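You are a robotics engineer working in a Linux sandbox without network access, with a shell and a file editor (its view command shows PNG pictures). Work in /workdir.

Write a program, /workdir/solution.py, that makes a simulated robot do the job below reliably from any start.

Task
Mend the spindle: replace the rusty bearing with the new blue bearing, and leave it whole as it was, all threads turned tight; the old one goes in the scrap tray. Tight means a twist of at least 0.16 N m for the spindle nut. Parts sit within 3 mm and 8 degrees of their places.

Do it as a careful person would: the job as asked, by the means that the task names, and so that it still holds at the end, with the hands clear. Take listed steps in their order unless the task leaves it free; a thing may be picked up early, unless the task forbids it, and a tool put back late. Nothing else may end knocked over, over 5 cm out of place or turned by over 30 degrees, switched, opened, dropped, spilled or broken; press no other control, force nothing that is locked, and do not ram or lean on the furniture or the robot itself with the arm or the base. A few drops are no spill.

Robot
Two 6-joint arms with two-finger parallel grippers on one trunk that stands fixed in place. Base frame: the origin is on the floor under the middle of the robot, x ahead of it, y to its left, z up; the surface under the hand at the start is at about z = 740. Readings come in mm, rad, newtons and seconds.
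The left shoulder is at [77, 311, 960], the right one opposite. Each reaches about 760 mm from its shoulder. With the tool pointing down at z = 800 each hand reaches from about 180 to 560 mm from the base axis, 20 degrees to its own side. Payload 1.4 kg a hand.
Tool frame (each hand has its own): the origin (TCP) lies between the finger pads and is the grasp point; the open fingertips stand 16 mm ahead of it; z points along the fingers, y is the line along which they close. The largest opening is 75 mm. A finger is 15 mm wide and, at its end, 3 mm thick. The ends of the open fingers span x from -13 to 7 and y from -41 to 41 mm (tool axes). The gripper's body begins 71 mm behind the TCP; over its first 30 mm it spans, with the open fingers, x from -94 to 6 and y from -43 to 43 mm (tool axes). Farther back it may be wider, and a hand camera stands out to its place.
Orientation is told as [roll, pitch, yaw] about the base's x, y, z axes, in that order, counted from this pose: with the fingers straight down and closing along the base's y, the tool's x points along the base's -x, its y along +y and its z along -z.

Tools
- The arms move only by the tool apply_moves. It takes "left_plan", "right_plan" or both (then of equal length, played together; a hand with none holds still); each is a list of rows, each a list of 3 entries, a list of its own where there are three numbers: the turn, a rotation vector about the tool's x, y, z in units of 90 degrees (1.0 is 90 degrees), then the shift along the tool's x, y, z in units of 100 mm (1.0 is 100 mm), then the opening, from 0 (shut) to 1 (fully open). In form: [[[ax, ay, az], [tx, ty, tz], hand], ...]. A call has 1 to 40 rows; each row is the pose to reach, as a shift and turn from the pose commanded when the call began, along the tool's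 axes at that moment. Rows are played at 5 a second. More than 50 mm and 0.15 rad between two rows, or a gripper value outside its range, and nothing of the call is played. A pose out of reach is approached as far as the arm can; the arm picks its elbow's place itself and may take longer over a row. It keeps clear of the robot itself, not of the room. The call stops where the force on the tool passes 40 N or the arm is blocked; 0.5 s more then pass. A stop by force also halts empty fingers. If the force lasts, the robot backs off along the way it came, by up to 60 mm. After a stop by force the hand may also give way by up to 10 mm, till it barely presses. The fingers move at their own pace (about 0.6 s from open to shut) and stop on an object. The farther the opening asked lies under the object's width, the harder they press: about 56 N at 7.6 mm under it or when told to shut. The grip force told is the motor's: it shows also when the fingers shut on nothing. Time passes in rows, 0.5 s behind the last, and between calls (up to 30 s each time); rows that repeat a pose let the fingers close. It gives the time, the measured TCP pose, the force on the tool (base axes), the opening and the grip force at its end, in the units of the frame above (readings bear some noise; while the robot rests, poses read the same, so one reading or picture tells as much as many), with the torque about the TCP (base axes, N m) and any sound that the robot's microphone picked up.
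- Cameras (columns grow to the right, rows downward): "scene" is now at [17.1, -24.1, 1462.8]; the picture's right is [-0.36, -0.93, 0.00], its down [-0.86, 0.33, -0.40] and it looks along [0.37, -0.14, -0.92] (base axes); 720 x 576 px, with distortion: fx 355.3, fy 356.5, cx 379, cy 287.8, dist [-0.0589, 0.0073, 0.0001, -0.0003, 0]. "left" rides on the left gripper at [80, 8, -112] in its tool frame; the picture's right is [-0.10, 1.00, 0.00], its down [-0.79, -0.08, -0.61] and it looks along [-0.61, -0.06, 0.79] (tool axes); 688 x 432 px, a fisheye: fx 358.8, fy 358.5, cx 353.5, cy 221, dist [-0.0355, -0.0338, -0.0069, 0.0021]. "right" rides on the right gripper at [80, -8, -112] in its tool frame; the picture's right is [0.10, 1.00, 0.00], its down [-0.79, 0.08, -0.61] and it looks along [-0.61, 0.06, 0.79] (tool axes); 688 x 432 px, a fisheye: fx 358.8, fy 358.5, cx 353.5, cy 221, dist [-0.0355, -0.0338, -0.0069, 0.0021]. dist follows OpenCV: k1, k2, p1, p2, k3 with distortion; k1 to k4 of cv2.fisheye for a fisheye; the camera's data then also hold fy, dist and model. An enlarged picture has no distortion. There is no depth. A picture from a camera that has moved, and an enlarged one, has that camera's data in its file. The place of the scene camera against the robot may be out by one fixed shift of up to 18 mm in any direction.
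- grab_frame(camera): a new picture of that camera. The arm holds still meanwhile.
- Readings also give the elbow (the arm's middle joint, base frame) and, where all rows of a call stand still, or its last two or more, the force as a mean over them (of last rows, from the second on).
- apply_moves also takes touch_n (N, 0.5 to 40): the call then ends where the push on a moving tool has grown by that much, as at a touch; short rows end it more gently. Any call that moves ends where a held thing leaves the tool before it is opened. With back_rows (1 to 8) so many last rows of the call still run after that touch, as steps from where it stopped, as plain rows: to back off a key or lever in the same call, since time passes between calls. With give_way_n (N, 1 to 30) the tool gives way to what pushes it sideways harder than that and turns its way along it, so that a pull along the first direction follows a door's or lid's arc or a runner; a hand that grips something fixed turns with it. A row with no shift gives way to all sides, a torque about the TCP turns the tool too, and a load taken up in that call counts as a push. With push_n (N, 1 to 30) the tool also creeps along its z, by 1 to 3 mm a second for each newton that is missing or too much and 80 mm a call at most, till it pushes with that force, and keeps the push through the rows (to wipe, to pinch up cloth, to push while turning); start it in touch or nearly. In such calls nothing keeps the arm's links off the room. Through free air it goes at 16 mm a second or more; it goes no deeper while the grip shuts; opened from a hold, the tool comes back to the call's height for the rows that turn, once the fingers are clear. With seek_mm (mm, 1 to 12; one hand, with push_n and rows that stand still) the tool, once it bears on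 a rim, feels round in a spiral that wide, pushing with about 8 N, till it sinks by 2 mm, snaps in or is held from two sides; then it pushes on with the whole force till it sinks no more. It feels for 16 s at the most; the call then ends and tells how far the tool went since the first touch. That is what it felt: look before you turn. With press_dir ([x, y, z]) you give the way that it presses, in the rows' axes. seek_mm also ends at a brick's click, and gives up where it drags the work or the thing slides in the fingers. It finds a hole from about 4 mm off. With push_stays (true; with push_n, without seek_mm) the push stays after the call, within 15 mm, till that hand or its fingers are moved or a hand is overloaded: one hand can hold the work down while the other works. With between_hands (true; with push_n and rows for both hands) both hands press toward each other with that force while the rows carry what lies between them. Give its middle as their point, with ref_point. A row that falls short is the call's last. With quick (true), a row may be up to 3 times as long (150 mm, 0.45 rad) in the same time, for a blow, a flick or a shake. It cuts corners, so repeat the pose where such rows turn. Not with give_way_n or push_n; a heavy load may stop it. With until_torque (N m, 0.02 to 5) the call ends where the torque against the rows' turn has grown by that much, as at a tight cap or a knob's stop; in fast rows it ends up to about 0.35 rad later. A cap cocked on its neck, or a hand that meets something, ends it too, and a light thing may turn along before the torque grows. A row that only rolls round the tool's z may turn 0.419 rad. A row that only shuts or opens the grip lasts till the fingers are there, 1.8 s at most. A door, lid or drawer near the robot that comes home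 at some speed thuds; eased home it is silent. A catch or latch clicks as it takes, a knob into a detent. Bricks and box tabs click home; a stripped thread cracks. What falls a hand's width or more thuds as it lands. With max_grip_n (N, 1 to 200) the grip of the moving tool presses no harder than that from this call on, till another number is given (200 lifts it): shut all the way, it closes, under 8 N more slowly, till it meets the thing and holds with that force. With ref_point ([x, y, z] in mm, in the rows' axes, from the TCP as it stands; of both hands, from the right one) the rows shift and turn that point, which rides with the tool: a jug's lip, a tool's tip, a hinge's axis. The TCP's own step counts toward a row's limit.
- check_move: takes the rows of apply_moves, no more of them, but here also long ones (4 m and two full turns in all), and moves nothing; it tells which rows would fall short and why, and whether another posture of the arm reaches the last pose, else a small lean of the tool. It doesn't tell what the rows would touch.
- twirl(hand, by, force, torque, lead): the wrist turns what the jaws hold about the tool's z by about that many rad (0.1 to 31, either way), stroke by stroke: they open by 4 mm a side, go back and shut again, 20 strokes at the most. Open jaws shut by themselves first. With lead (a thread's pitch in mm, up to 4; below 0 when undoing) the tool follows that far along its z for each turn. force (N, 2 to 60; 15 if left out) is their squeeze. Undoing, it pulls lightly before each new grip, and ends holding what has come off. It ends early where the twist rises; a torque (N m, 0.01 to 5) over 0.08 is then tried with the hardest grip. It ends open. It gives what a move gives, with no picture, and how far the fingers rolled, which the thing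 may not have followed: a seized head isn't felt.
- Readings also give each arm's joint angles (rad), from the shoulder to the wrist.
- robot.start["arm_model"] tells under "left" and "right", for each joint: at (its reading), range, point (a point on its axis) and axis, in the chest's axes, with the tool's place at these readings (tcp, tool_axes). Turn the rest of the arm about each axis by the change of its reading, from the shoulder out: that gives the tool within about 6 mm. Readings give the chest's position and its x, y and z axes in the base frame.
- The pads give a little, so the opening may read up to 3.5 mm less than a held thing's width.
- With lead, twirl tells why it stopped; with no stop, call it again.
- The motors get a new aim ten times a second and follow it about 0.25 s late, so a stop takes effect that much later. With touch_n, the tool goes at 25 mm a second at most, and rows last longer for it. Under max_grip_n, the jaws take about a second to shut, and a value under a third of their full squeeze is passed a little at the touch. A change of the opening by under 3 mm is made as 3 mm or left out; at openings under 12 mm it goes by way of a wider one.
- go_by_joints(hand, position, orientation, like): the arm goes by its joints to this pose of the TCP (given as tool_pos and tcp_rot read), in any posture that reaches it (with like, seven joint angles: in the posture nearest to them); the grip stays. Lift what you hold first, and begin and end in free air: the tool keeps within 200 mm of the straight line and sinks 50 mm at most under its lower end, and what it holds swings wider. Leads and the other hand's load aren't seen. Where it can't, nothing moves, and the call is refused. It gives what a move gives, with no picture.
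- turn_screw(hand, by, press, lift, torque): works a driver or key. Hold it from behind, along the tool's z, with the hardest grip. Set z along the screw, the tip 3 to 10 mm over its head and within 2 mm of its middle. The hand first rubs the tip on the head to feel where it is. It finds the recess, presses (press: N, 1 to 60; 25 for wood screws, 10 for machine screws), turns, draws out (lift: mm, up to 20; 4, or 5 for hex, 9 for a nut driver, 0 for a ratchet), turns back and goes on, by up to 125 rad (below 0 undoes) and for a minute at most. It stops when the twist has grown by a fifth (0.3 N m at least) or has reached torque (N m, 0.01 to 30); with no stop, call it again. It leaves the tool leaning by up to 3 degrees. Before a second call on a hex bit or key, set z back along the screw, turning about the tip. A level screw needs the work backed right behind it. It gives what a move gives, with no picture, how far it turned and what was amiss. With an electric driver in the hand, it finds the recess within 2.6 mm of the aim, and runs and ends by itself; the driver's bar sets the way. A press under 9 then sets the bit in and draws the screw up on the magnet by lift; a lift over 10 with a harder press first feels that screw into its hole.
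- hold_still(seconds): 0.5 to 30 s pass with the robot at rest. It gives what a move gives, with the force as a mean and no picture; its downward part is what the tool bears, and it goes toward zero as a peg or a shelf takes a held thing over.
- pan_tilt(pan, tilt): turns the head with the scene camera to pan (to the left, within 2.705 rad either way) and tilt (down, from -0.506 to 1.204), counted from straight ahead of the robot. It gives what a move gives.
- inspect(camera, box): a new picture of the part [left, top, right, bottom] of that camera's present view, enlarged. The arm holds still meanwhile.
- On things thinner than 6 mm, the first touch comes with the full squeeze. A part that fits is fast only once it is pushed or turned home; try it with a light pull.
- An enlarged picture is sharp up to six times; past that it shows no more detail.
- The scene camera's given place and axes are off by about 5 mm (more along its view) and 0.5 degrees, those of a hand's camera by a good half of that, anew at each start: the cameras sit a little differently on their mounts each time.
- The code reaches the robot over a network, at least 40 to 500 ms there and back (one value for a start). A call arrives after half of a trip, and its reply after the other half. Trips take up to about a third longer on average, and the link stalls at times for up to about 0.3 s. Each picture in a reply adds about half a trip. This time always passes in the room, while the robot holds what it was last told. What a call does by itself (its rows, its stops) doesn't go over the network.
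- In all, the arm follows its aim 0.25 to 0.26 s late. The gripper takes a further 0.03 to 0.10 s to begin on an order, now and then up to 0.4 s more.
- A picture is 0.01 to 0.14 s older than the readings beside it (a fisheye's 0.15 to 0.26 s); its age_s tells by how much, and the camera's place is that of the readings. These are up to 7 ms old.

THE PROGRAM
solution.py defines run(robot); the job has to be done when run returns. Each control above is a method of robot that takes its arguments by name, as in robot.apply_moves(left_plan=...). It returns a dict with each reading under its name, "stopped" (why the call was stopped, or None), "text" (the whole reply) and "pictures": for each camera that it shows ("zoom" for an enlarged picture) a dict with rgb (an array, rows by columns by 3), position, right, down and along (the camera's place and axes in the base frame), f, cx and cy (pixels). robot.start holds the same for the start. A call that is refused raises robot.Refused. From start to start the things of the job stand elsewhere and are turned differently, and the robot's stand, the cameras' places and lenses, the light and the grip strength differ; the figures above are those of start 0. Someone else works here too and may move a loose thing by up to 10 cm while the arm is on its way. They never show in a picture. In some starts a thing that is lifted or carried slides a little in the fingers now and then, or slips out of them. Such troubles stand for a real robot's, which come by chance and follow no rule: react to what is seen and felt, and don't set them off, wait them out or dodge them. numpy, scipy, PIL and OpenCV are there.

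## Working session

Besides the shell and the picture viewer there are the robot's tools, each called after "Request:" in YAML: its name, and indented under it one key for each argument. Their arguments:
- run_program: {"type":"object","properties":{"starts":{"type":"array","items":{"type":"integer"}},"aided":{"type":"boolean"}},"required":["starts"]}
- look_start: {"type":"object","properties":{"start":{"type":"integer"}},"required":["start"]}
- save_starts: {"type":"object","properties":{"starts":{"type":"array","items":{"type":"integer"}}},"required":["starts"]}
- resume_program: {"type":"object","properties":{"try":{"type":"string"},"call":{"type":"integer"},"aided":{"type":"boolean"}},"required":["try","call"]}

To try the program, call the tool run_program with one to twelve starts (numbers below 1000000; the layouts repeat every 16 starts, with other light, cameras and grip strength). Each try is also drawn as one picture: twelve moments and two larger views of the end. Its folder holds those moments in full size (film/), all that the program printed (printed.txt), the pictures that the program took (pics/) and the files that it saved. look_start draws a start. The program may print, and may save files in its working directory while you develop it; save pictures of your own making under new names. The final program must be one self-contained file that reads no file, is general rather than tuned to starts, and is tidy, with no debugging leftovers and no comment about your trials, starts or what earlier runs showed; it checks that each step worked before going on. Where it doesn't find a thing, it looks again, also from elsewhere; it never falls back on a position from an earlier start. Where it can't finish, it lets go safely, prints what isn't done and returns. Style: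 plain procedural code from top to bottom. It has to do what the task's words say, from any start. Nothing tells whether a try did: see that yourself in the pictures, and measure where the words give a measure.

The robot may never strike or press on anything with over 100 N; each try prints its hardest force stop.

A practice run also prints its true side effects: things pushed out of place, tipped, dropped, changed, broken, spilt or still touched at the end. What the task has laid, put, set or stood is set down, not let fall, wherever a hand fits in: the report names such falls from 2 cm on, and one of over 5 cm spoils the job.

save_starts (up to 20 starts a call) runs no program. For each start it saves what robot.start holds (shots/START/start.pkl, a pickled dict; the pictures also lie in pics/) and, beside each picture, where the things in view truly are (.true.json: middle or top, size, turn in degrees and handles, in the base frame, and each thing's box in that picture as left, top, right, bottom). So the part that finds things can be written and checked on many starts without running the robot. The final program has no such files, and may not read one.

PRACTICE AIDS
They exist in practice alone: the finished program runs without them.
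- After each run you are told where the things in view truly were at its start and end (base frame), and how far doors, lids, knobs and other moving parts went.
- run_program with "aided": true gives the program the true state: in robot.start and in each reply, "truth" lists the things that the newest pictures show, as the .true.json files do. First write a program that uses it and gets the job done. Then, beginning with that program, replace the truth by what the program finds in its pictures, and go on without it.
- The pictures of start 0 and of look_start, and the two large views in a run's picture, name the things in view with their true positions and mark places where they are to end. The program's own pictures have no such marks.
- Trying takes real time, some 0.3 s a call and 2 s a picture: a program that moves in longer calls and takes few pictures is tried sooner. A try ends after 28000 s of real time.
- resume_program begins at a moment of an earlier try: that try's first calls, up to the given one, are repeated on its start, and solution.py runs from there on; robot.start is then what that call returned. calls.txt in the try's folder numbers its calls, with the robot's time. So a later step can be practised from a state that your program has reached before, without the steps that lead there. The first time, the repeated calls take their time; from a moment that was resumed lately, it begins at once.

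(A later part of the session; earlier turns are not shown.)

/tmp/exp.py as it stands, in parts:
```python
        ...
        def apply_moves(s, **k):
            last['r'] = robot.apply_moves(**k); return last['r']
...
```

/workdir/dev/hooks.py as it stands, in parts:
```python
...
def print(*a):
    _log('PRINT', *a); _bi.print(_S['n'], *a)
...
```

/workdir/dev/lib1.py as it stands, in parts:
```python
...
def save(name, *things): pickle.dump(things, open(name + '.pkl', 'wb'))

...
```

View /tmp/ends047.png

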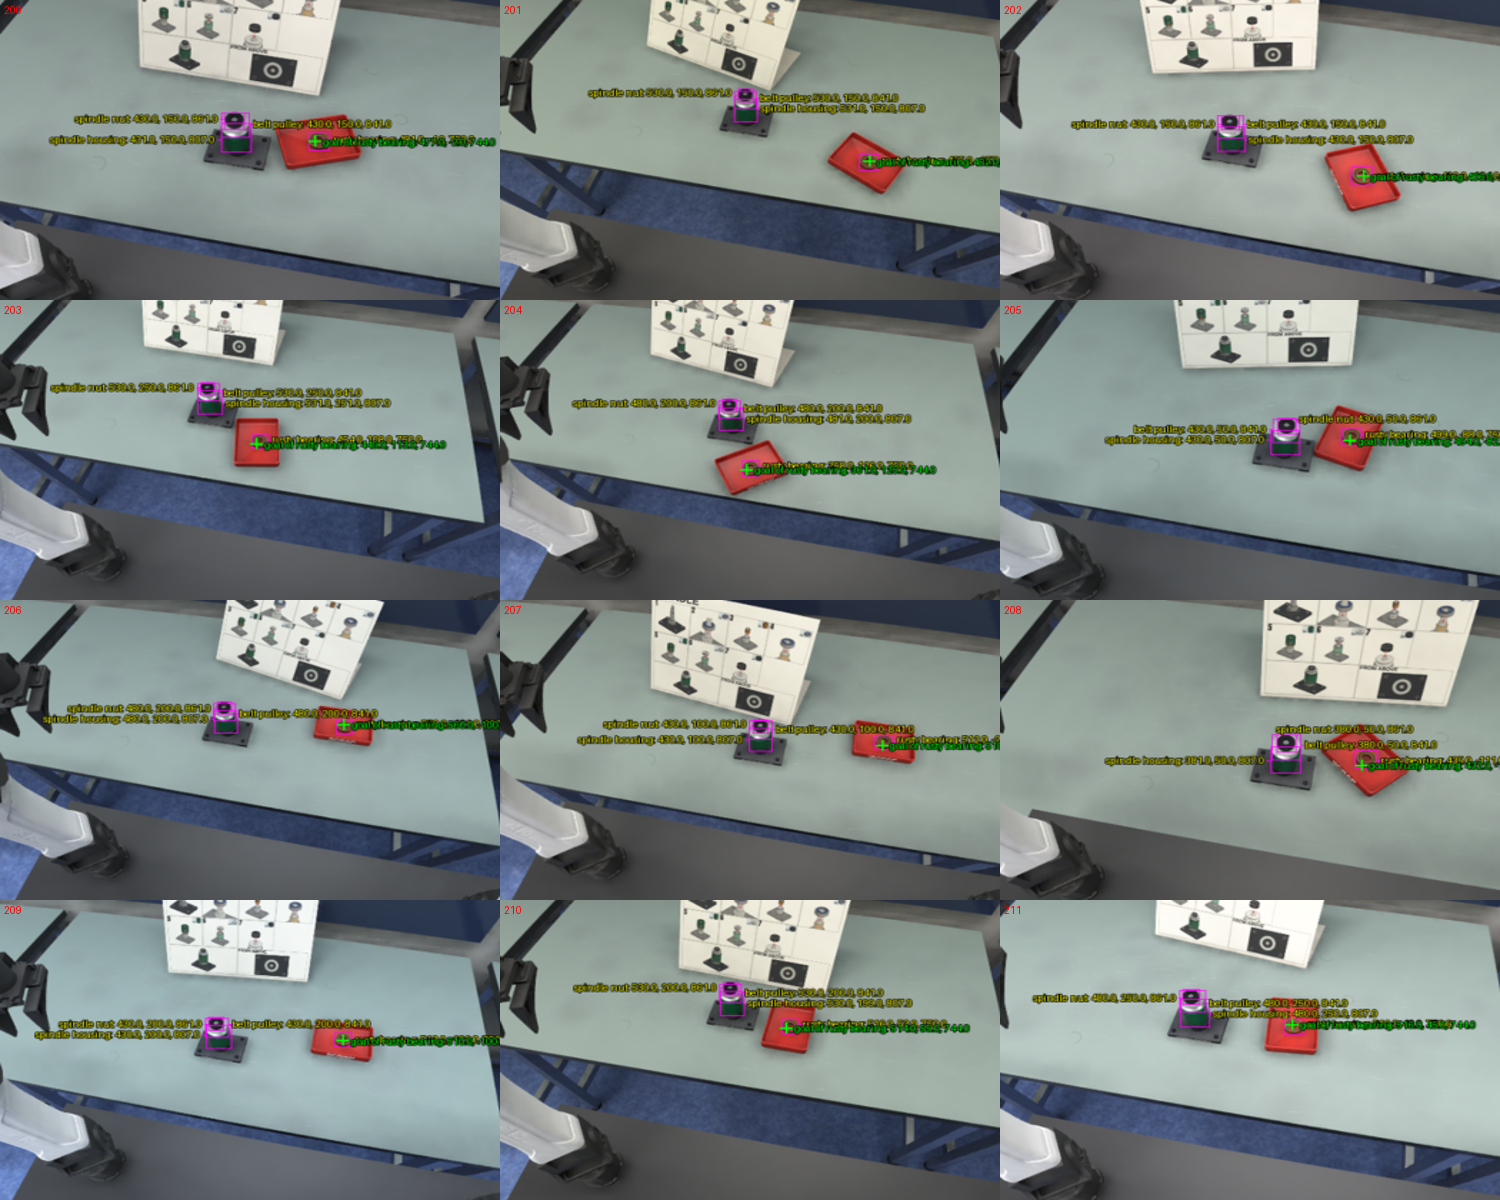

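View /tmp/zooms047.png

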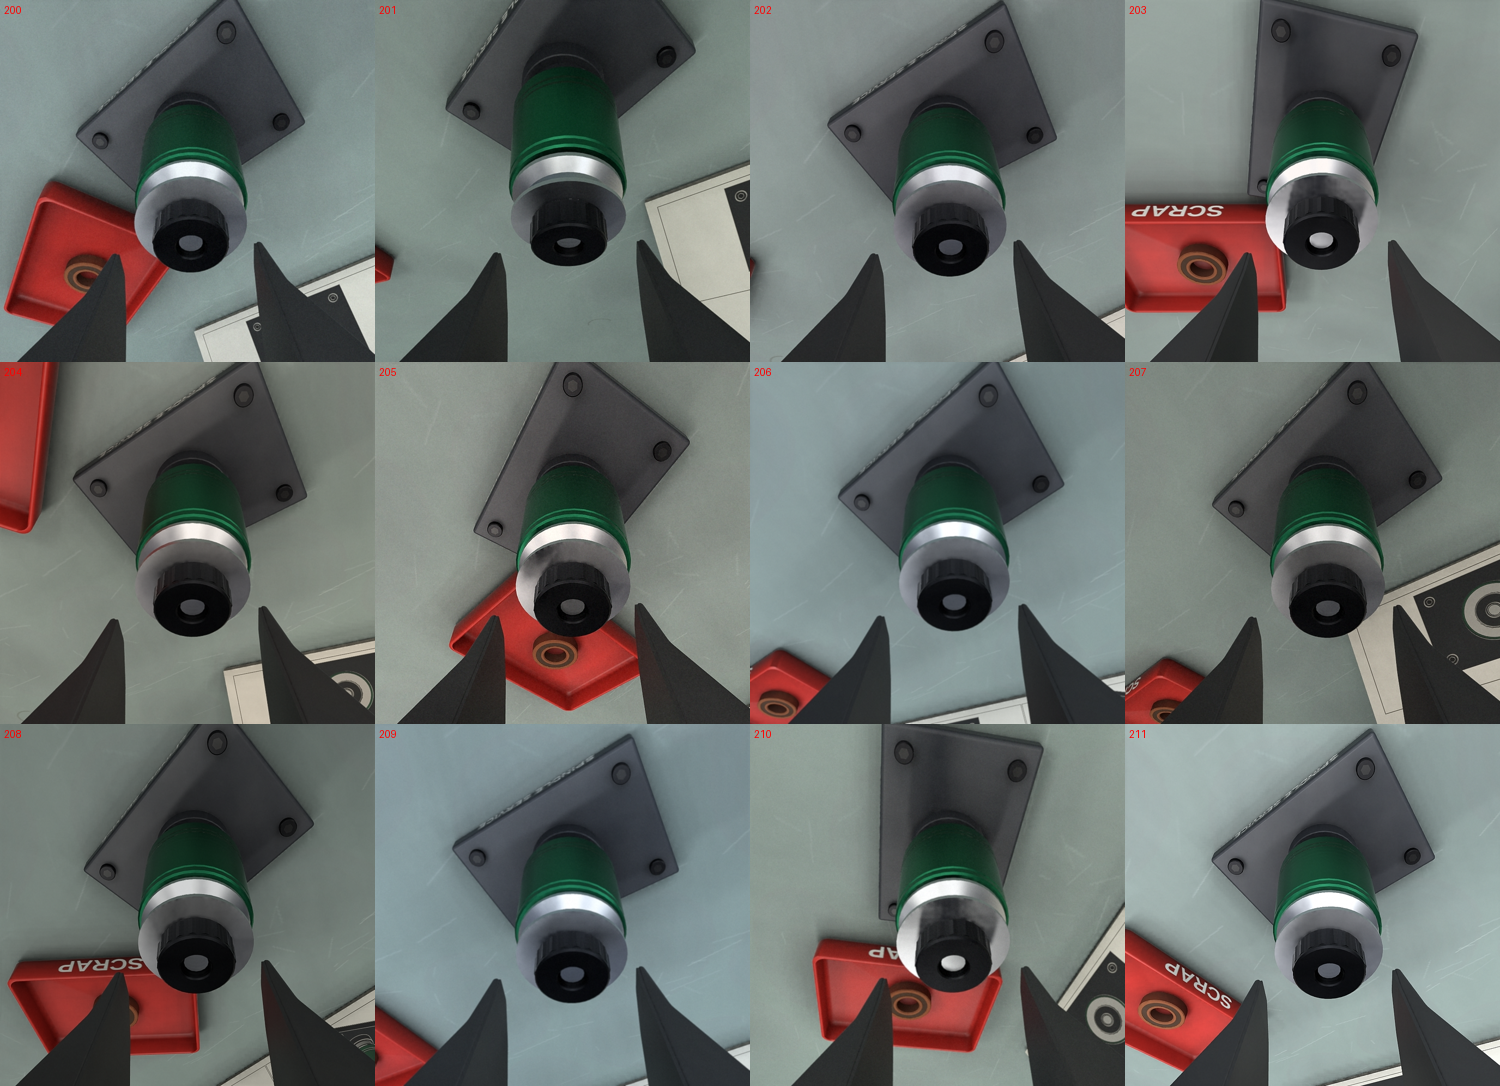

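Request:
run_program:
  starts: [212,213,214,215,216,217,218,219,220,221,222,223]
  aided: false

```text
start 212: the program ran to its end; ended at 1837 s after 611 calls; force stops 0; side effects: none; picture: runs/048_start212/film.png
truly, at the start (base frame, mm): blue bearing middle [556.0, -224.0, 746.0], turned 163.0 degrees; spindle housing middle [530.0, 100.0, 807.0], turned -90.0 degrees; belt pulley middle [530.0, 100.0, 841.0], turned -90.0 degrees; spindle nut middle [530.0, 100.0, 861.0], turned -90.0 degrees; scrap tray top [385.0, -54.0, 744.0], turned -86.0 degrees; scrap tray middle [385.0, -54.0, 753.0], turned -86.0 degrees
truly, at the end (base frame, mm): blue bearing middle [530.0, 100.0, 788.0], turned -161.0 degrees; spindle housing middle [531.0, 101.0, 807.0], turned -89.0 degrees; belt pulley middle [530.0, 100.0, 841.0], turned -91.0 degrees; spindle nut middle [530.0, 100.0, 861.0], turned -18.0 degrees; rusty bearing middle [392.0, -59.0, 750.0], turned -115.0 degrees; scrap tray top [385.0, -54.0, 744.0], turned -86.0 degrees
The spindle is mended.

start 213: the program ran to its end; ended at 1570 s after 483 calls; force stops 0; side effects: none; picture: runs/048_start213/film.png
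truly, at the start (base frame, mm): blue bearing middle [445.0, 32.0, 746.0], turned 136.0 degrees; spindle housing middle [380.0, 100.0, 807.0], turned -90.0 degrees; belt pulley middle [380.0, 100.0, 841.0], turned -90.0 degrees; spindle nut middle [380.0, 100.0, 861.0], turned -90.0 degrees; scrap tray top [460.0, -200.0, 744.0], turned -90.0 degrees; scrap tray middle [460.0, -200.0, 753.0], turned -90.0 degrees; spindle leaflet middle [642.0, 113.0, 873.0], turned -80.0 degrees
truly, at the end (base frame, mm): blue bearing middle [380.0, 100.0, 788.0], turned 119.0 degrees; spindle housing middle [381.0, 100.0, 807.0], turned -90.0 degrees; belt pulley middle [380.0, 100.0, 841.0], turned -89.0 degrees; spindle nut middle [380.0, 100.0, 861.0], turned -13.0 degrees; rusty bearing middle [460.0, -204.0, 750.0], turned 178.0 degrees; scrap tray top [460.0, -200.0, 744.0], turned -90.0 degrees; scrap tray middle [460.0, -200.0, 753.0], turned -90.0 degrees
The spindle is mended.

start 214: the program ran to its end; ended at 1474 s after 446 calls; force stops 0; side effects: none; picture: runs/048_start214/film.png
truly, at the start (base frame, mm): blue bearing middle [349.0, 61.0, 746.0], turned 143.0 degrees; spindle housing middle [430.0, 150.0, 807.0], turned -90.0 degrees; belt pulley middle [430.0, 150.0, 841.0], turned -90.0 degrees; spindle nut middle [430.0, 150.0, 861.0], turned -90.0 degrees; scrap tray top [422.0, -117.0, 744.0], turned -13.0 degrees; scrap tray middle [422.0, -117.0, 753.0], turned -13.0 degrees
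truly, at the end (base frame, mm): bearing spacer middle [430.0, 150.0, 806.0], turned -91.0 degrees; spindle housing middle [430.0, 150.0, 807.0], turned -89.0 degrees; belt pulley middle [430.0, 150.0, 841.0], turned -90.0 degrees; spindle nut middle [430.0, 150.0, 861.0], turned -15.0 degrees; rusty bearing middle [426.0, -123.0, 750.0], turned -117.0 degrees; scrap tray top [422.0, -117.0, 744.0], turned -13.0 degrees
The spindle is mended.

start 215: the program ran to its end; ended at 1572 s after 449 calls; force stops 0; side effects: none; picture: runs/048_start215/film.png
truly, at the start (base frame, mm): blue bearing middle [507.0, -89.0, 746.0], turned -24.0 degrees; spindle housing middle [480.0, 200.0, 807.0], turned -90.0 degrees; belt pulley middle [480.0, 200.0, 841.0], turned -90.0 degrees; spindle nut middle [480.0, 200.0, 861.0], turned -90.0 degrees; scrap tray top [369.0, 81.0, 744.0], turned 84.0 degrees; scrap tray middle [369.0, 81.0, 753.0], turned 84.0 degrees; spindle leaflet middle [672.0, 91.0, 873.0], turned -91.0 degrees
truly, at the end (base frame, mm): blue bearing middle [480.0, 200.0, 788.0], turned 4.0 degrees; bearing spacer middle [480.0, 200.0, 806.0], turned -90.0 degrees; blue bearing middle [480.0, 200.0, 824.0], turned -55.0 degrees; spindle housing middle [481.0, 200.0, 807.0], turned -91.0 degrees; belt pulley middle [480.0, 200.0, 841.0], turned -89.0 degrees; spindle nut middle [480.0, 200.0, 861.0], turned 21.0 degrees; rusty bearing middle [366.0, 82.0, 750.0], turned -112.0 degrees; scrap tray top [369.0, 81.0, 744.0], turned 84.0 degrees
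The spindle is mended.

start 216: the program ran to its end; ended at 1453 s after 447 calls; force stops 0; side effects: none; picture: runs/048_start216/film.png
truly, at the start (base frame, mm): blue bearing middle [319.0, 76.0, 746.0], turned 3.0 degrees; spindle housing middle [430.0, 150.0, 807.0], turned -90.0 degrees; belt pulley middle [430.0, 150.0, 841.0], turned -90.0 degrees; spindle nut middle [430.0, 150.0, 861.0], turned -90.0 degrees; scrap tray top [477.0, -2.0, 744.0], turned 113.0 degrees; scrap tray middle [477.0, -2.0, 753.0], turned 113.0 degrees
truly, at the end (base frame, mm): blue bearing middle [430.0, 150.0, 788.0], turned 22.0 degrees; bearing spacer middle [430.0, 150.0, 806.0], turned -130.0 degrees; blue bearing middle [430.0, 150.0, 824.0], turned -89.0 degrees; spindle housing middle [431.0, 150.0, 807.0], turned -89.0 degrees; belt pulley middle [430.0, 150.0, 841.0], turned -90.0 degrees; spindle nut middle [430.0, 150.0, 861.0], turned -14.0 degrees; rusty bearing middle [479.0, -2.0, 750.0], turned -103.0 degrees; scrap tray top [477.0, -2.0, 744.0], turned 113.0 degrees
The spindle is mended.

start 217: the program ran to its end; ended at 1759 s after 558 calls; force stops 0; side effects: none; picture: runs/048_start217/film.png
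truly, at the start (base frame, mm): blue bearing middle [604.0, -10.0, 746.0], turned 144.0 degrees; spindle housing middle [530.0, 150.0, 807.0], turned -90.0 degrees; belt pulley middle [530.0, 150.0, 841.0], turned -90.0 degrees; spindle nut middle [530.0, 150.0, 861.0], turned -90.0 degrees; scrap tray top [452.0, -153.0, 744.0], turned 62.0 degrees; scrap tray middle [452.0, -153.0, 753.0], turned 62.0 degrees
truly, at the end (base frame, mm): blue bearing middle [530.0, 150.0, 788.0], turned 130.0 degrees; spindle housing middle [530.0, 150.0, 807.0], turned -90.0 degrees; belt pulley middle [530.0, 150.0, 841.0], turned -91.0 degrees; spindle nut middle [530.0, 150.0, 861.0], turned -27.0 degrees; rusty bearing middle [459.0, -161.0, 750.0], turned -121.0 degrees; scrap tray top [452.0, -153.0, 744.0], turned 62.0 degrees
Trying again: the new bearing isn't where it was
The spindle is mended.

start 218: the program ran to its end; ended at 1501 s after 456 calls; force stops 0; side effects: none; picture: runs/048_start218/film.png
truly, at the start (base frame, mm): blue bearing middle [307.0, 163.0, 746.0], turned 75.0 degrees; spindle housing middle [430.0, 150.0, 807.0], turned -90.0 degrees; belt pulley middle [430.0, 150.0, 841.0], turned -90.0 degrees; spindle nut middle [430.0, 150.0, 861.0], turned -90.0 degrees; scrap tray top [406.0, -132.0, 744.0], turned -153.0 degrees; scrap tray middle [406.0, -132.0, 753.0], turned -153.0 degrees
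truly, at the end (base frame, mm): spindle housing middle [431.0, 150.0, 807.0], turned -89.0 degrees; belt pulley middle [430.0, 150.0, 841.0], turned -90.0 degrees; spindle nut middle [430.0, 150.0, 861.0], turned -94.0 degrees; rusty bearing middle [408.0, -135.0, 750.0], turned -119.0 degrees; scrap tray top [406.0, -132.0, 744.0], turned -153.0 degrees
The spindle is mended.

start 219: the program ran to its end; ended at 1468 s after 478 calls; force stops 0; side effects: none; picture: runs/048_start219/film.png
truly, at the start (base frame, mm): blue bearing middle [429.0, -46.0, 746.0], turned 80.0 degrees; spindle housing middle [530.0, 250.0, 807.0], turned -90.0 degrees; belt pulley middle [530.0, 250.0, 841.0], turned -90.0 degrees; spindle nut middle [530.0, 250.0, 861.0], turned -90.0 degrees; scrap tray top [449.0, 113.0, 744.0], turned -169.0 degrees; scrap tray middle [449.0, 113.0, 753.0], turned -169.0 degrees
truly, at the end (base frame, mm): blue bearing middle [530.0, 250.0, 788.0], turned 116.0 degrees; blue bearing middle [530.0, 250.0, 824.0], turned -90.0 degrees; spindle housing middle [531.0, 250.0, 807.0], turned -90.0 degrees; belt pulley middle [530.0, 250.0, 841.0], turned -90.0 degrees; spindle nut middle [530.0, 250.0, 861.0], turned -9.0 degrees; rusty bearing middle [449.0, 111.0, 750.0], turned -110.0 degrees; scrap tray top [449.0, 113.0, 744.0], turned -169.0 degrees
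The spindle is mended.

start 220: the program ran to its end; ended at 1561 s after 464 calls; force stops 0; side effects: none; picture: runs/048_start220/film.png
truly, at the start (base frame, mm): blue bearing middle [509.0, -71.0, 746.0], turned -77.0 degrees; spindle housing middle [480.0, 200.0, 807.0], turned -90.0 degrees; belt pulley middle [480.0, 200.0, 841.0], turned -90.0 degrees; spindle nut middle [480.0, 200.0, 861.0], turned -90.0 degrees; scrap tray top [361.0, 125.0, 744.0], turned -53.0 degrees; scrap tray middle [361.0, 125.0, 753.0], turned -53.0 degrees
truly, at the end (base frame, mm): bearing spacer middle [480.0, 200.0, 806.0], turned -90.0 degrees; blue bearing middle [480.0, 200.0, 824.0], turned -90.0 degrees; spindle housing middle [481.0, 200.0, 807.0], turned -90.0 degrees; belt pulley middle [480.0, 200.0, 841.0], turned -90.0 degrees; spindle nut middle [480.0, 200.0, 861.0], turned 9.0 degrees; rusty bearing middle [360.0, 124.0, 750.0], turned -108.0 degrees; scrap tray top [361.0, 125.0, 744.0], turned -53.0 degrees; scrap tray middle [361.0, 125.0, 753.0], turned -53.0 degrees
The spindle is mended.

start 221: the program ran to its end; ended at 1467 s after 456 calls; force stops 0; side effects: none; picture: runs/048_start221/film.png
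truly, at the start (base frame, mm): blue bearing middle [317.0, -33.0, 746.0], turned 10.0 degrees; spindle housing middle [430.0, 50.0, 807.0], turned -90.0 degrees; belt pulley middle [430.0, 50.0, 841.0], turned -90.0 degrees; spindle nut middle [430.0, 50.0, 861.0], turned -90.0 degrees; scrap tray top [494.0, -81.0, 744.0], turned -13.0 degrees; scrap tray middle [494.0, -81.0, 753.0], turned -13.0 degrees
truly, at the end (base frame, mm): bearing spacer middle [430.0, 50.0, 806.0], turned -88.0 degrees; spindle housing middle [430.0, 50.0, 807.0], turned -90.0 degrees; belt pulley middle [430.0, 50.0, 841.0], turned -89.0 degrees; spindle nut middle [430.0, 50.0, 861.0], turned -55.0 degrees; rusty bearing middle [498.0, -84.0, 750.0], turned -98.0 degrees; scrap tray top [494.0, -81.0, 744.0], turned -13.0 degrees
The spindle is mended.

start 222: the program ran to its end; ended at 1576 s after 474 calls; force stops 0; side effects: none; picture: runs/048_start222/film.png
truly, at the start (base frame, mm): blue bearing middle [417.0, 10.0, 746.0], turned 9.0 degrees; spindle housing middle [480.0, 200.0, 807.0], turned -90.0 degrees; belt pulley middle [480.0, 200.0, 841.0], turned -90.0 degrees; spindle nut middle [480.0, 200.0, 861.0], turned -90.0 degrees; scrap tray top [560.0, -100.0, 744.0], turned -90.0 degrees; scrap tray middle [560.0, -100.0, 753.0], turned -90.0 degrees
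truly, at the end (base frame, mm): blue bearing middle [480.0, 200.0, 788.0], turned 35.0 degrees; spindle housing middle [480.0, 200.0, 807.0], turned -91.0 degrees; belt pulley middle [480.0, 200.0, 841.0], turned -89.0 degrees; spindle nut middle [480.0, 200.0, 861.0], turned 31.0 degrees; rusty bearing middle [561.0, -101.0, 750.0], turned -145.0 degrees; scrap tray top [560.0, -100.0, 744.0], turned -90.0 degrees
The spindle is mended.

start 223: the program ran to its end; ended at 1776 s after 537 calls; force stops 0; side effects: none; picture: runs/048_start223/film.png
truly, at the start (base frame, mm): blue bearing middle [358.0, -95.0, 746.0], turned -135.0 degrees; spindle housing middle [430.0, 100.0, 807.0], turned -90.0 degrees; belt pulley middle [430.0, 100.0, 841.0], turned -90.0 degrees; spindle nut middle [430.0, 100.0, 861.0], turned -90.0 degrees; scrap tray top [510.0, -200.0, 744.0], turned -90.0 degrees; scrap tray middle [510.0, -200.0, 753.0], turned -90.0 degrees
truly, at the end (base frame, mm): blue bearing middle [430.0, 100.0, 788.0], turned -110.0 degrees; spindle housing middle [431.0, 100.0, 807.0], turned -74.0 degrees; belt pulley middle [430.0, 100.0, 841.0], turned -90.0 degrees; spindle nut middle [430.0, 100.0, 861.0], turned -22.0 degrees; rusty bearing middle [513.0, -202.0, 750.0], turned -134.0 degrees; scrap tray top [510.0, -200.0, 744.0], turned -90.0 degrees
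Trying again: the lower bearing slipped out of the fingers
Trying again: the new bearing slipped out of the fingers
Trying again: the spacer isn't where it was
Trying again: the housing slipped out of the fingers
The spindle is mended.
```

```bash
cd /workdir; cmp solution.py dev/final_047.py && echo same; for s in 218 221; do tail -7 runs/048_start$s/calls.txt | tr '\n' ';'; echo; done
cat > solution.py <<'E'
import numpy as np
from scipy.spatial.transform import Rotation
def run(robot):
    r = robot.start
    def show(tag, r): print(tag, 'yaw %.1f' % np.degrees(r['left_tcp_rot'][2]), 'twist', r['left_wrist_torque'][2], 'w', r['left_gripper_width'])
    show('at the last tightening step', r)
    for k in range(24):
        R = Rotation.from_euler('xyz', r['left_tcp_rot']).as_matrix() @ np.diag([-1., 1, -1])
        v = R.T @ np.array([0, 0, np.radians(2.5)]) / (np.pi / 2)
        r = robot.apply_moves(left_plan=[[v.tolist(), [0, 0, 0], 0]], ref_point=[0, 0, 10])
        show('undo', r)
E
```

```text
same
450 1486.9 s apply_moves;451 1488.0 s apply_moves;452 1488.8 s apply_moves;453 1490.3 s apply_moves;454 1493.8 s apply_moves;455 1494.0 s inspect;456 1501.4 s apply_moves;
450 1452.3 s apply_moves;451 1453.2 s apply_moves;452 1454.1 s apply_moves;453 1455.5 s apply_moves;454 1459.0 s apply_moves;455 1459.2 s inspect;456 1467.2 s apply_moves;
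```

Request:
resume_program:
  try: "048_start218"
  call: 452

```text
start 218: the program ran to its end; ended at 1510 s after 24 calls; force stops 0; side effects: spindle nut is still touched; picture: runs/049_start218/film.png
truly, at the start (base frame, mm): blue bearing middle [307.0, 163.0, 746.0], turned 75.0 degrees; spindle housing middle [430.0, 150.0, 807.0], turned -90.0 degrees; belt pulley middle [430.0, 150.0, 841.0], turned -90.0 degrees; spindle nut middle [430.0, 150.0, 861.0], turned -90.0 degrees; scrap tray top [406.0, -132.0, 744.0], turned -153.0 degrees; scrap tray middle [406.0, -132.0, 753.0], turned -153.0 degrees
truly, at the end (base frame, mm): blue bearing middle [430.0, 150.0, 788.0], turned 91.0 degrees; spindle housing middle [431.0, 150.0, 807.0], turned -89.0 degrees; belt pulley middle [430.0, 150.0, 841.0], turned -90.0 degrees; spindle nut middle [430.0, 150.0, 861.0], turned -69.0 degrees; rusty bearing middle [408.0, -135.0, 750.0], turned -119.0 degrees; scrap tray top [406.0, -132.0, 744.0], turned -153.0 degrees; scrap tray middle [406.0, -132.0, 753.0], turned -153.0 degrees; spindle leaflet middle [782.0, 234.0, 873.0], turned -76.0 degrees
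at the last tightening step yaw 68.6 twist 0.45 w 30.5
undo yaw 69.0 twist -0.01 w 30.5
undo yaw 70.4 twist -0.13 w 30.5
undo yaw 72.1 twist -0.29 w 30.4
undo yaw 74.2 twist -0.38 w 30.4
undo yaw 76.7 twist -0.34 w 30.4
undo yaw 79.4 twist -0.34 w 30.4
undo yaw 81.8 twist -0.29 w 30.4
undo yaw 84.3 twist -0.27 w 30.4
undo yaw 87.1 twist -0.24 w 30.4
undo yaw 89.6 twist -0.27 w 30.4
undo yaw 92.3 twist -0.19 w 30.4
undo yaw 95.0 twist -0.14 w 30.4
undo yaw 95.4 twist -0.13 w 30.4
undo yaw 95.8 twist -0.13 w 30.4
undo yaw 95.9 twist -0.12 w 30.4
undo yaw 96.5 twist -0.07 w 30.4
undo yaw 96.5 twist -0.15 w 30.4
undo yaw 96.9 twist -0.15 w 30.4
undo yaw 97.0 twist -0.12 w 30.4
undo yaw 97.3 twist -0.12 w 30.4
undo yaw 97.4 twist -0.1 w 30.4
undo yaw 97.8 twist -0.12 w 30.4
undo yaw 98.1 twist -0.08 w 30.4
undo yaw 98.1 twist -0.05 w 30.4
```

Request:
resume_program:
  try: "048_start221"
  call: 452

```text
start 221: the program ran to its end; ended at 1475 s after 24 calls; force stops 0; side effects: spindle nut is still touched; picture: runs/050_start221/film.png
truly, at the start (base frame, mm): blue bearing middle [317.0, -33.0, 746.0], turned 10.0 degrees; spindle housing middle [430.0, 50.0, 807.0], turned -90.0 degrees; belt pulley middle [430.0, 50.0, 841.0], turned -90.0 degrees; spindle nut middle [430.0, 50.0, 861.0], turned -90.0 degrees; scrap tray top [494.0, -81.0, 744.0], turned -13.0 degrees; scrap tray middle [494.0, -81.0, 753.0], turned -13.0 degrees
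truly, at the end (base frame, mm): blue bearing middle [430.0, 50.0, 788.0], turned 28.0 degrees; spindle housing middle [430.0, 50.0, 807.0], turned -90.0 degrees; belt pulley middle [430.0, 50.0, 841.0], turned -89.0 degrees; spindle nut middle [430.0, 50.0, 861.0], turned -2.0 degrees; rusty bearing middle [498.0, -84.0, 750.0], turned -98.0 degrees; scrap tray top [494.0, -81.0, 744.0], turned -13.0 degrees; scrap tray middle [494.0, -81.0, 753.0], turned -13.0 degrees; spindle leaflet middle [789.0, 157.0, 873.0], turned -77.0 degrees
at the last tightening step yaw -99.5 twist 0.55 w 30.5
undo yaw -99.4 twist 0.19 w 30.5
undo yaw -99.0 twist -0.23 w 30.5
undo yaw -97.4 twist -0.34 w 30.5
undo yaw -95.2 twist -0.35 w 30.5
undo yaw -92.6 twist -0.35 w 30.5
undo yaw -90.1 twist -0.33 w 30.5
undo yaw -87.7 twist -0.32 w 30.5
undo yaw -84.8 twist -0.25 w 30.5
undo yaw -82.1 twist -0.24 w 30.5
undo yaw -79.5 twist -0.22 w 30.5
undo yaw -76.7 twist -0.23 w 30.5
undo yaw -74.2 twist -0.12 w 30.5
undo yaw -71.7 twist -0.1 w 30.5
undo yaw -69.0 twist -0.12 w 30.5
undo yaw -66.1 twist -0.14 w 30.5
undo yaw -63.7 twist -0.1 w 30.5
undo yaw -61.5 twist -0.09 w 30.5
undo yaw -58.7 twist -0.09 w 30.5
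undo yaw -56.5 twist -0.09 w 30.5
undo yaw -53.9 twist -0.06 w 30.5
undo yaw -51.1 twist -0.05 w 30.5
undo yaw -48.7 twist -0.11 w 30.5
undo yaw -46.2 twist -0.13 w 30.5
undo yaw -43.9 twist -0.07 w 30.5
```

```bash
cd /workdir; cp dev/final_047.py solution.py; cmp solution.py runs/048_start223/solution.py && cmp solution.py runs/047_start200/solution.py && echo "identical to the file tried"; python3 -m py_compile solution.py; wc -l solution.py; (cd dev; python3 lint.py); grep -n "^ *#" solution.py | cut -c1-110
cd runs; cat > /tmp/m.py <<'E'
from PIL import Image, ImageDraw
import glob
a=Image.new('RGB',(1500,1200)); b=Image.new('RGB',(1500,1086))
for k,s in enumerate(range(212,224)):
    f=Image.open(f'048_start{s}/film.png').crop((150,680,500,920)).resize((500,300)); ImageDraw.Draw(f).text((4,4),str(s),fill='red')
    a.paste(f,(k%3*500,k//3*300))
    p=sorted(glob.glob(f'048_start{s}/pics/*zoom*.png'))
    if p:
        z=Image.open(p[-1]).convert('RGB').resize((375,362)); ImageDraw.Draw(z).text((4,4),str(s),fill='red')
        b.paste(z,(k%4*375,k//4*362))
a.save('/tmp/ends048.png'); b.save('/tmp/zooms048.png')
E
python3 /tmp/m.py; cat 047_start2*/printed.txt 048_start2*/printed.txt | sort | uniq -c; grep -l slipped 04[78]_start2*/printed.txt; echo; grep -l "isn't where" 04[78]_start2*/printed.txt
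```

```text
identical to the file tried
1660 solution.py
unused top ['run'] dups []
long []
nodoc ['run']
28:# ---------------------------------------------------------------- poses
103:# ---------------------------------------------------------------- models of the things
255:# ---------------------------------------------------------------- fitting models to pictures
443:# ---------------------------------------------------------------- the arms
634:# ---------------------------------------------------------------- the map of the bench
796:# ---------------------------------------------------------------- ways through the air
856:# ---------------------------------------------------------------- looking with the hands
1000:# ---------------------------------------------------------------- looking for things
1092:# ---------------------------------------------------------------- planning grips and places
1219:# ---------------------------------------------------------------- taking and leaving parts
1313:# ---------------------------------------------------------------- work at the spindle
1472:# ---------------------------------------------------------------- the job
     24 The spindle is mended.
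      1 Trying again: the housing isn't where it was
      1 Trying again: the housing slipped out of the fingers
      1 Trying again: the lower bearing slipped out of the fingers
      2 Trying again: the new bearing isn't where it was
      1 Trying again: the new bearing slipped out of the fingers
      2 Trying again: the nut slipped out of the fingers
      1 Trying again: the pulley slipped out of the fingers
      2 Trying again: the spacer isn't where it was
      1 Trying again: the spacer slipped out of the fingers
      1 Trying again: the upper bearing isn't where it was
      1 Trying again: the upper bearing slipped out of the fingers
047_start201/printed.txt
047_start202/printed.txt
047_start203/printed.txt
047_start211/printed.txt
048_start223/printed.txt

047_start203/printed.txt
047_start204/printed.txt
047_start209/printed.txt
047_start210/printed.txt
048_start217/printed.txt
048_start223/printed.txt
```

View /tmp/ends048.png

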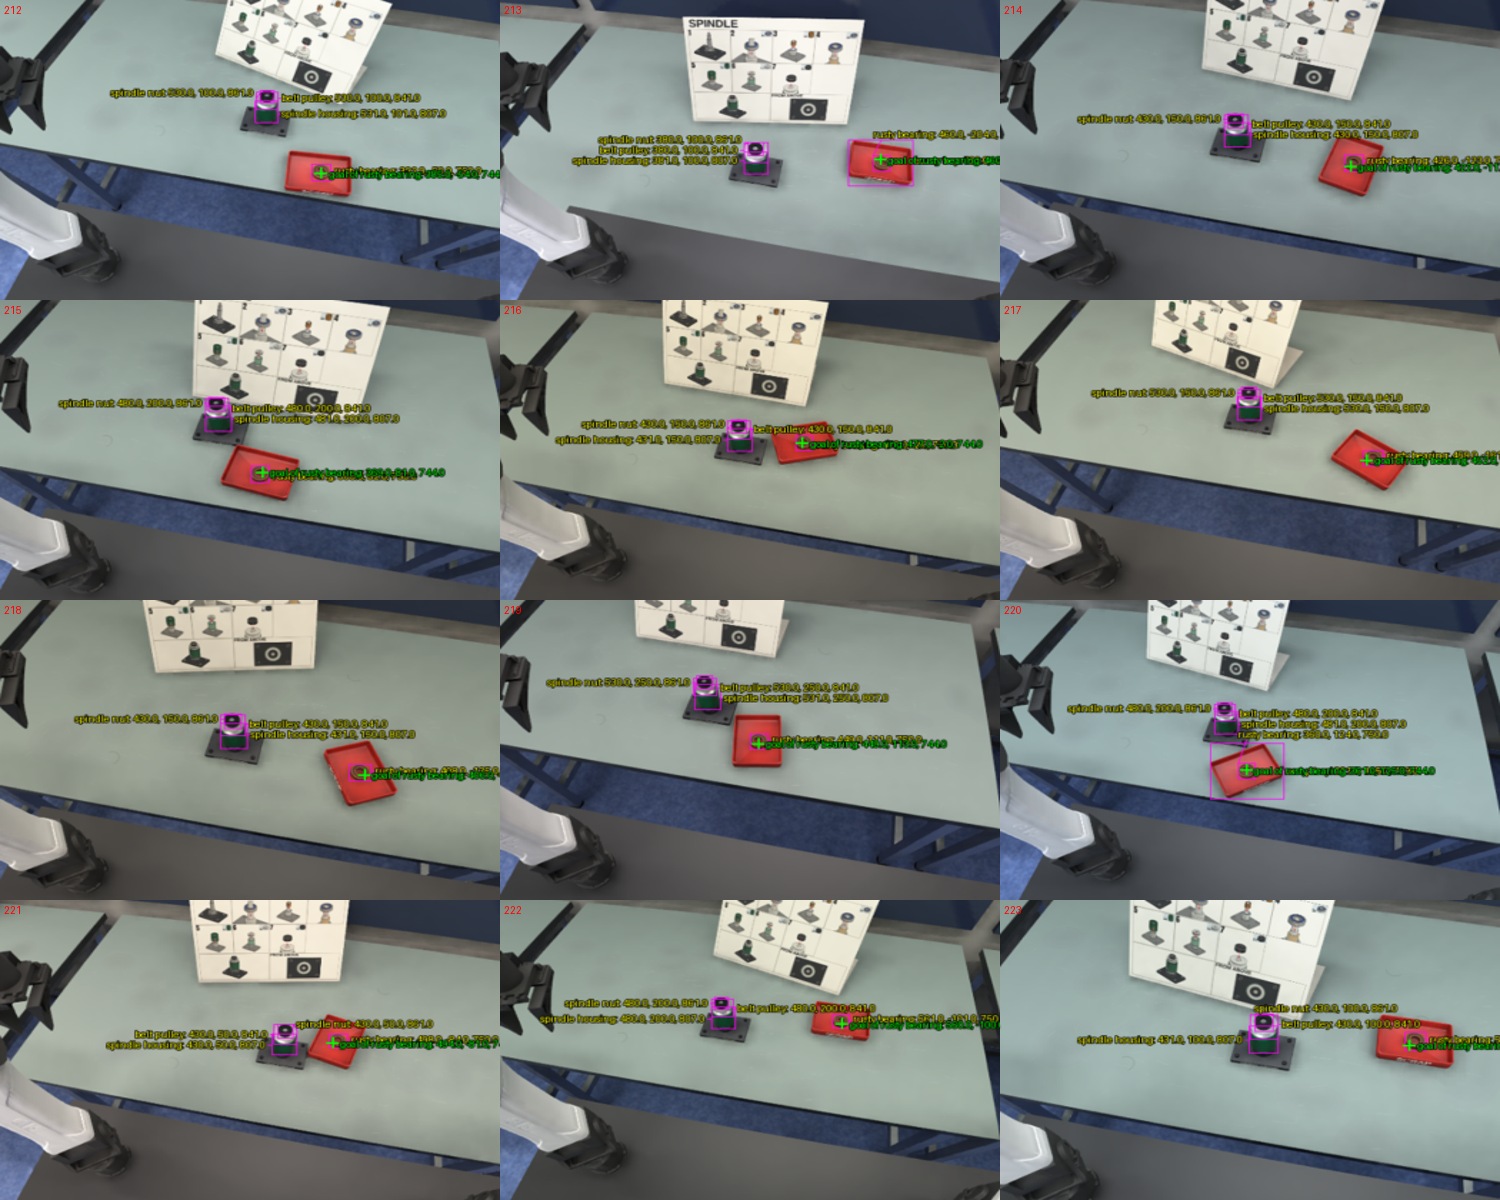

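View /tmp/zooms048.png

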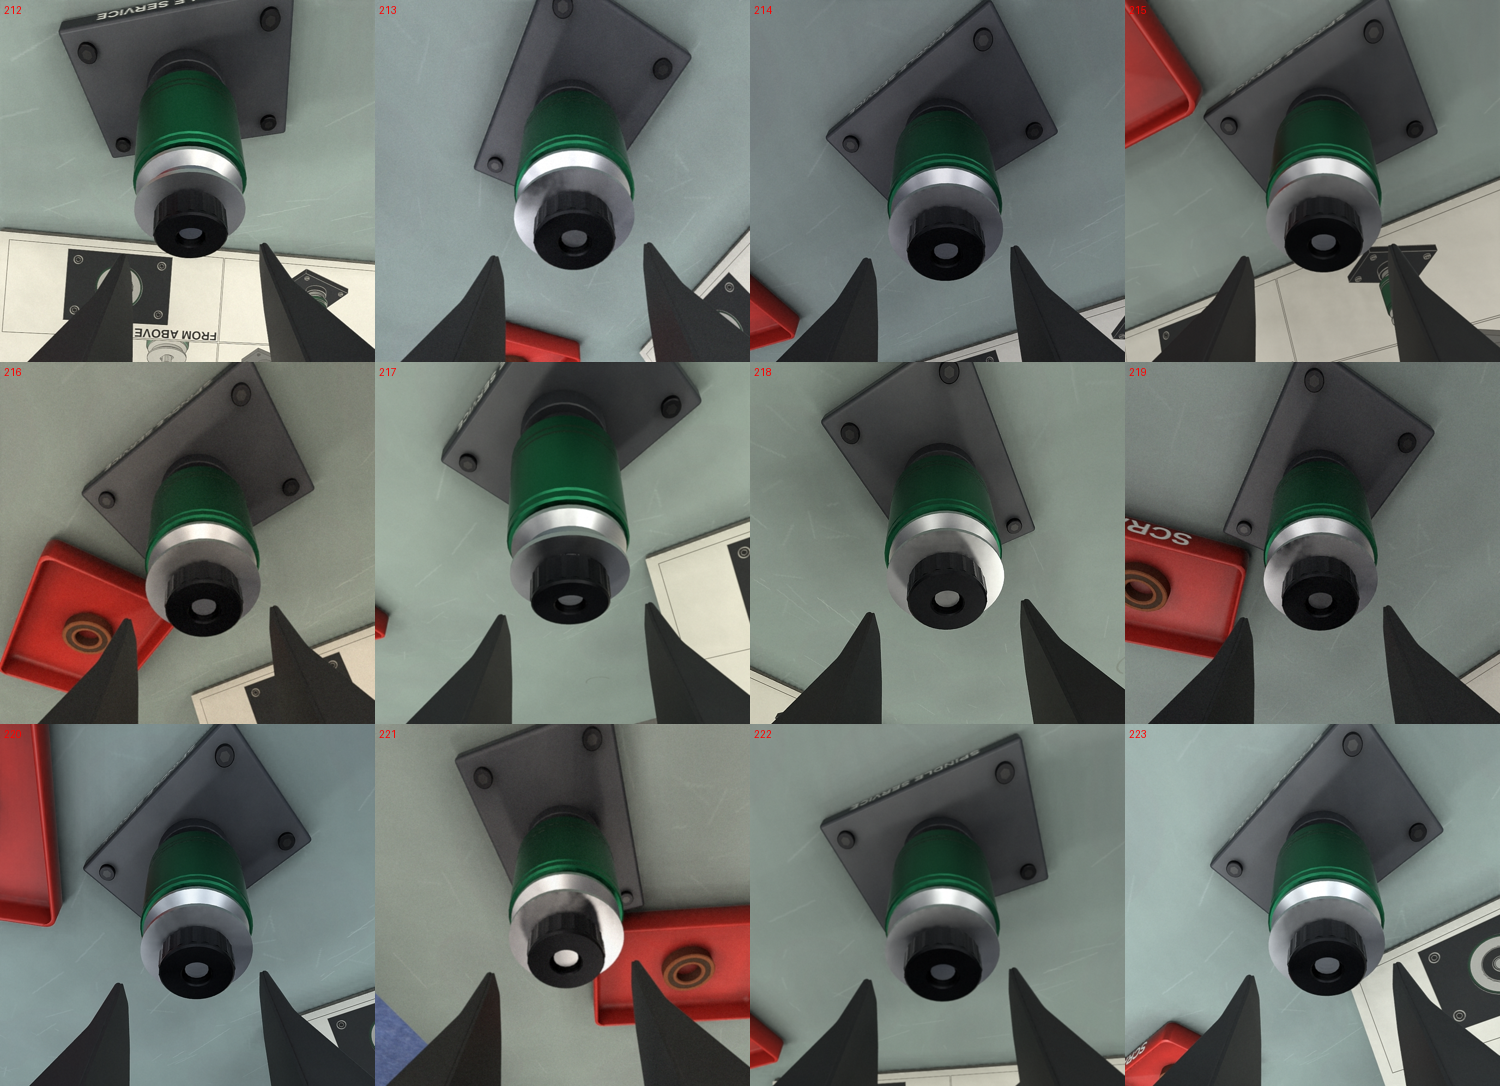

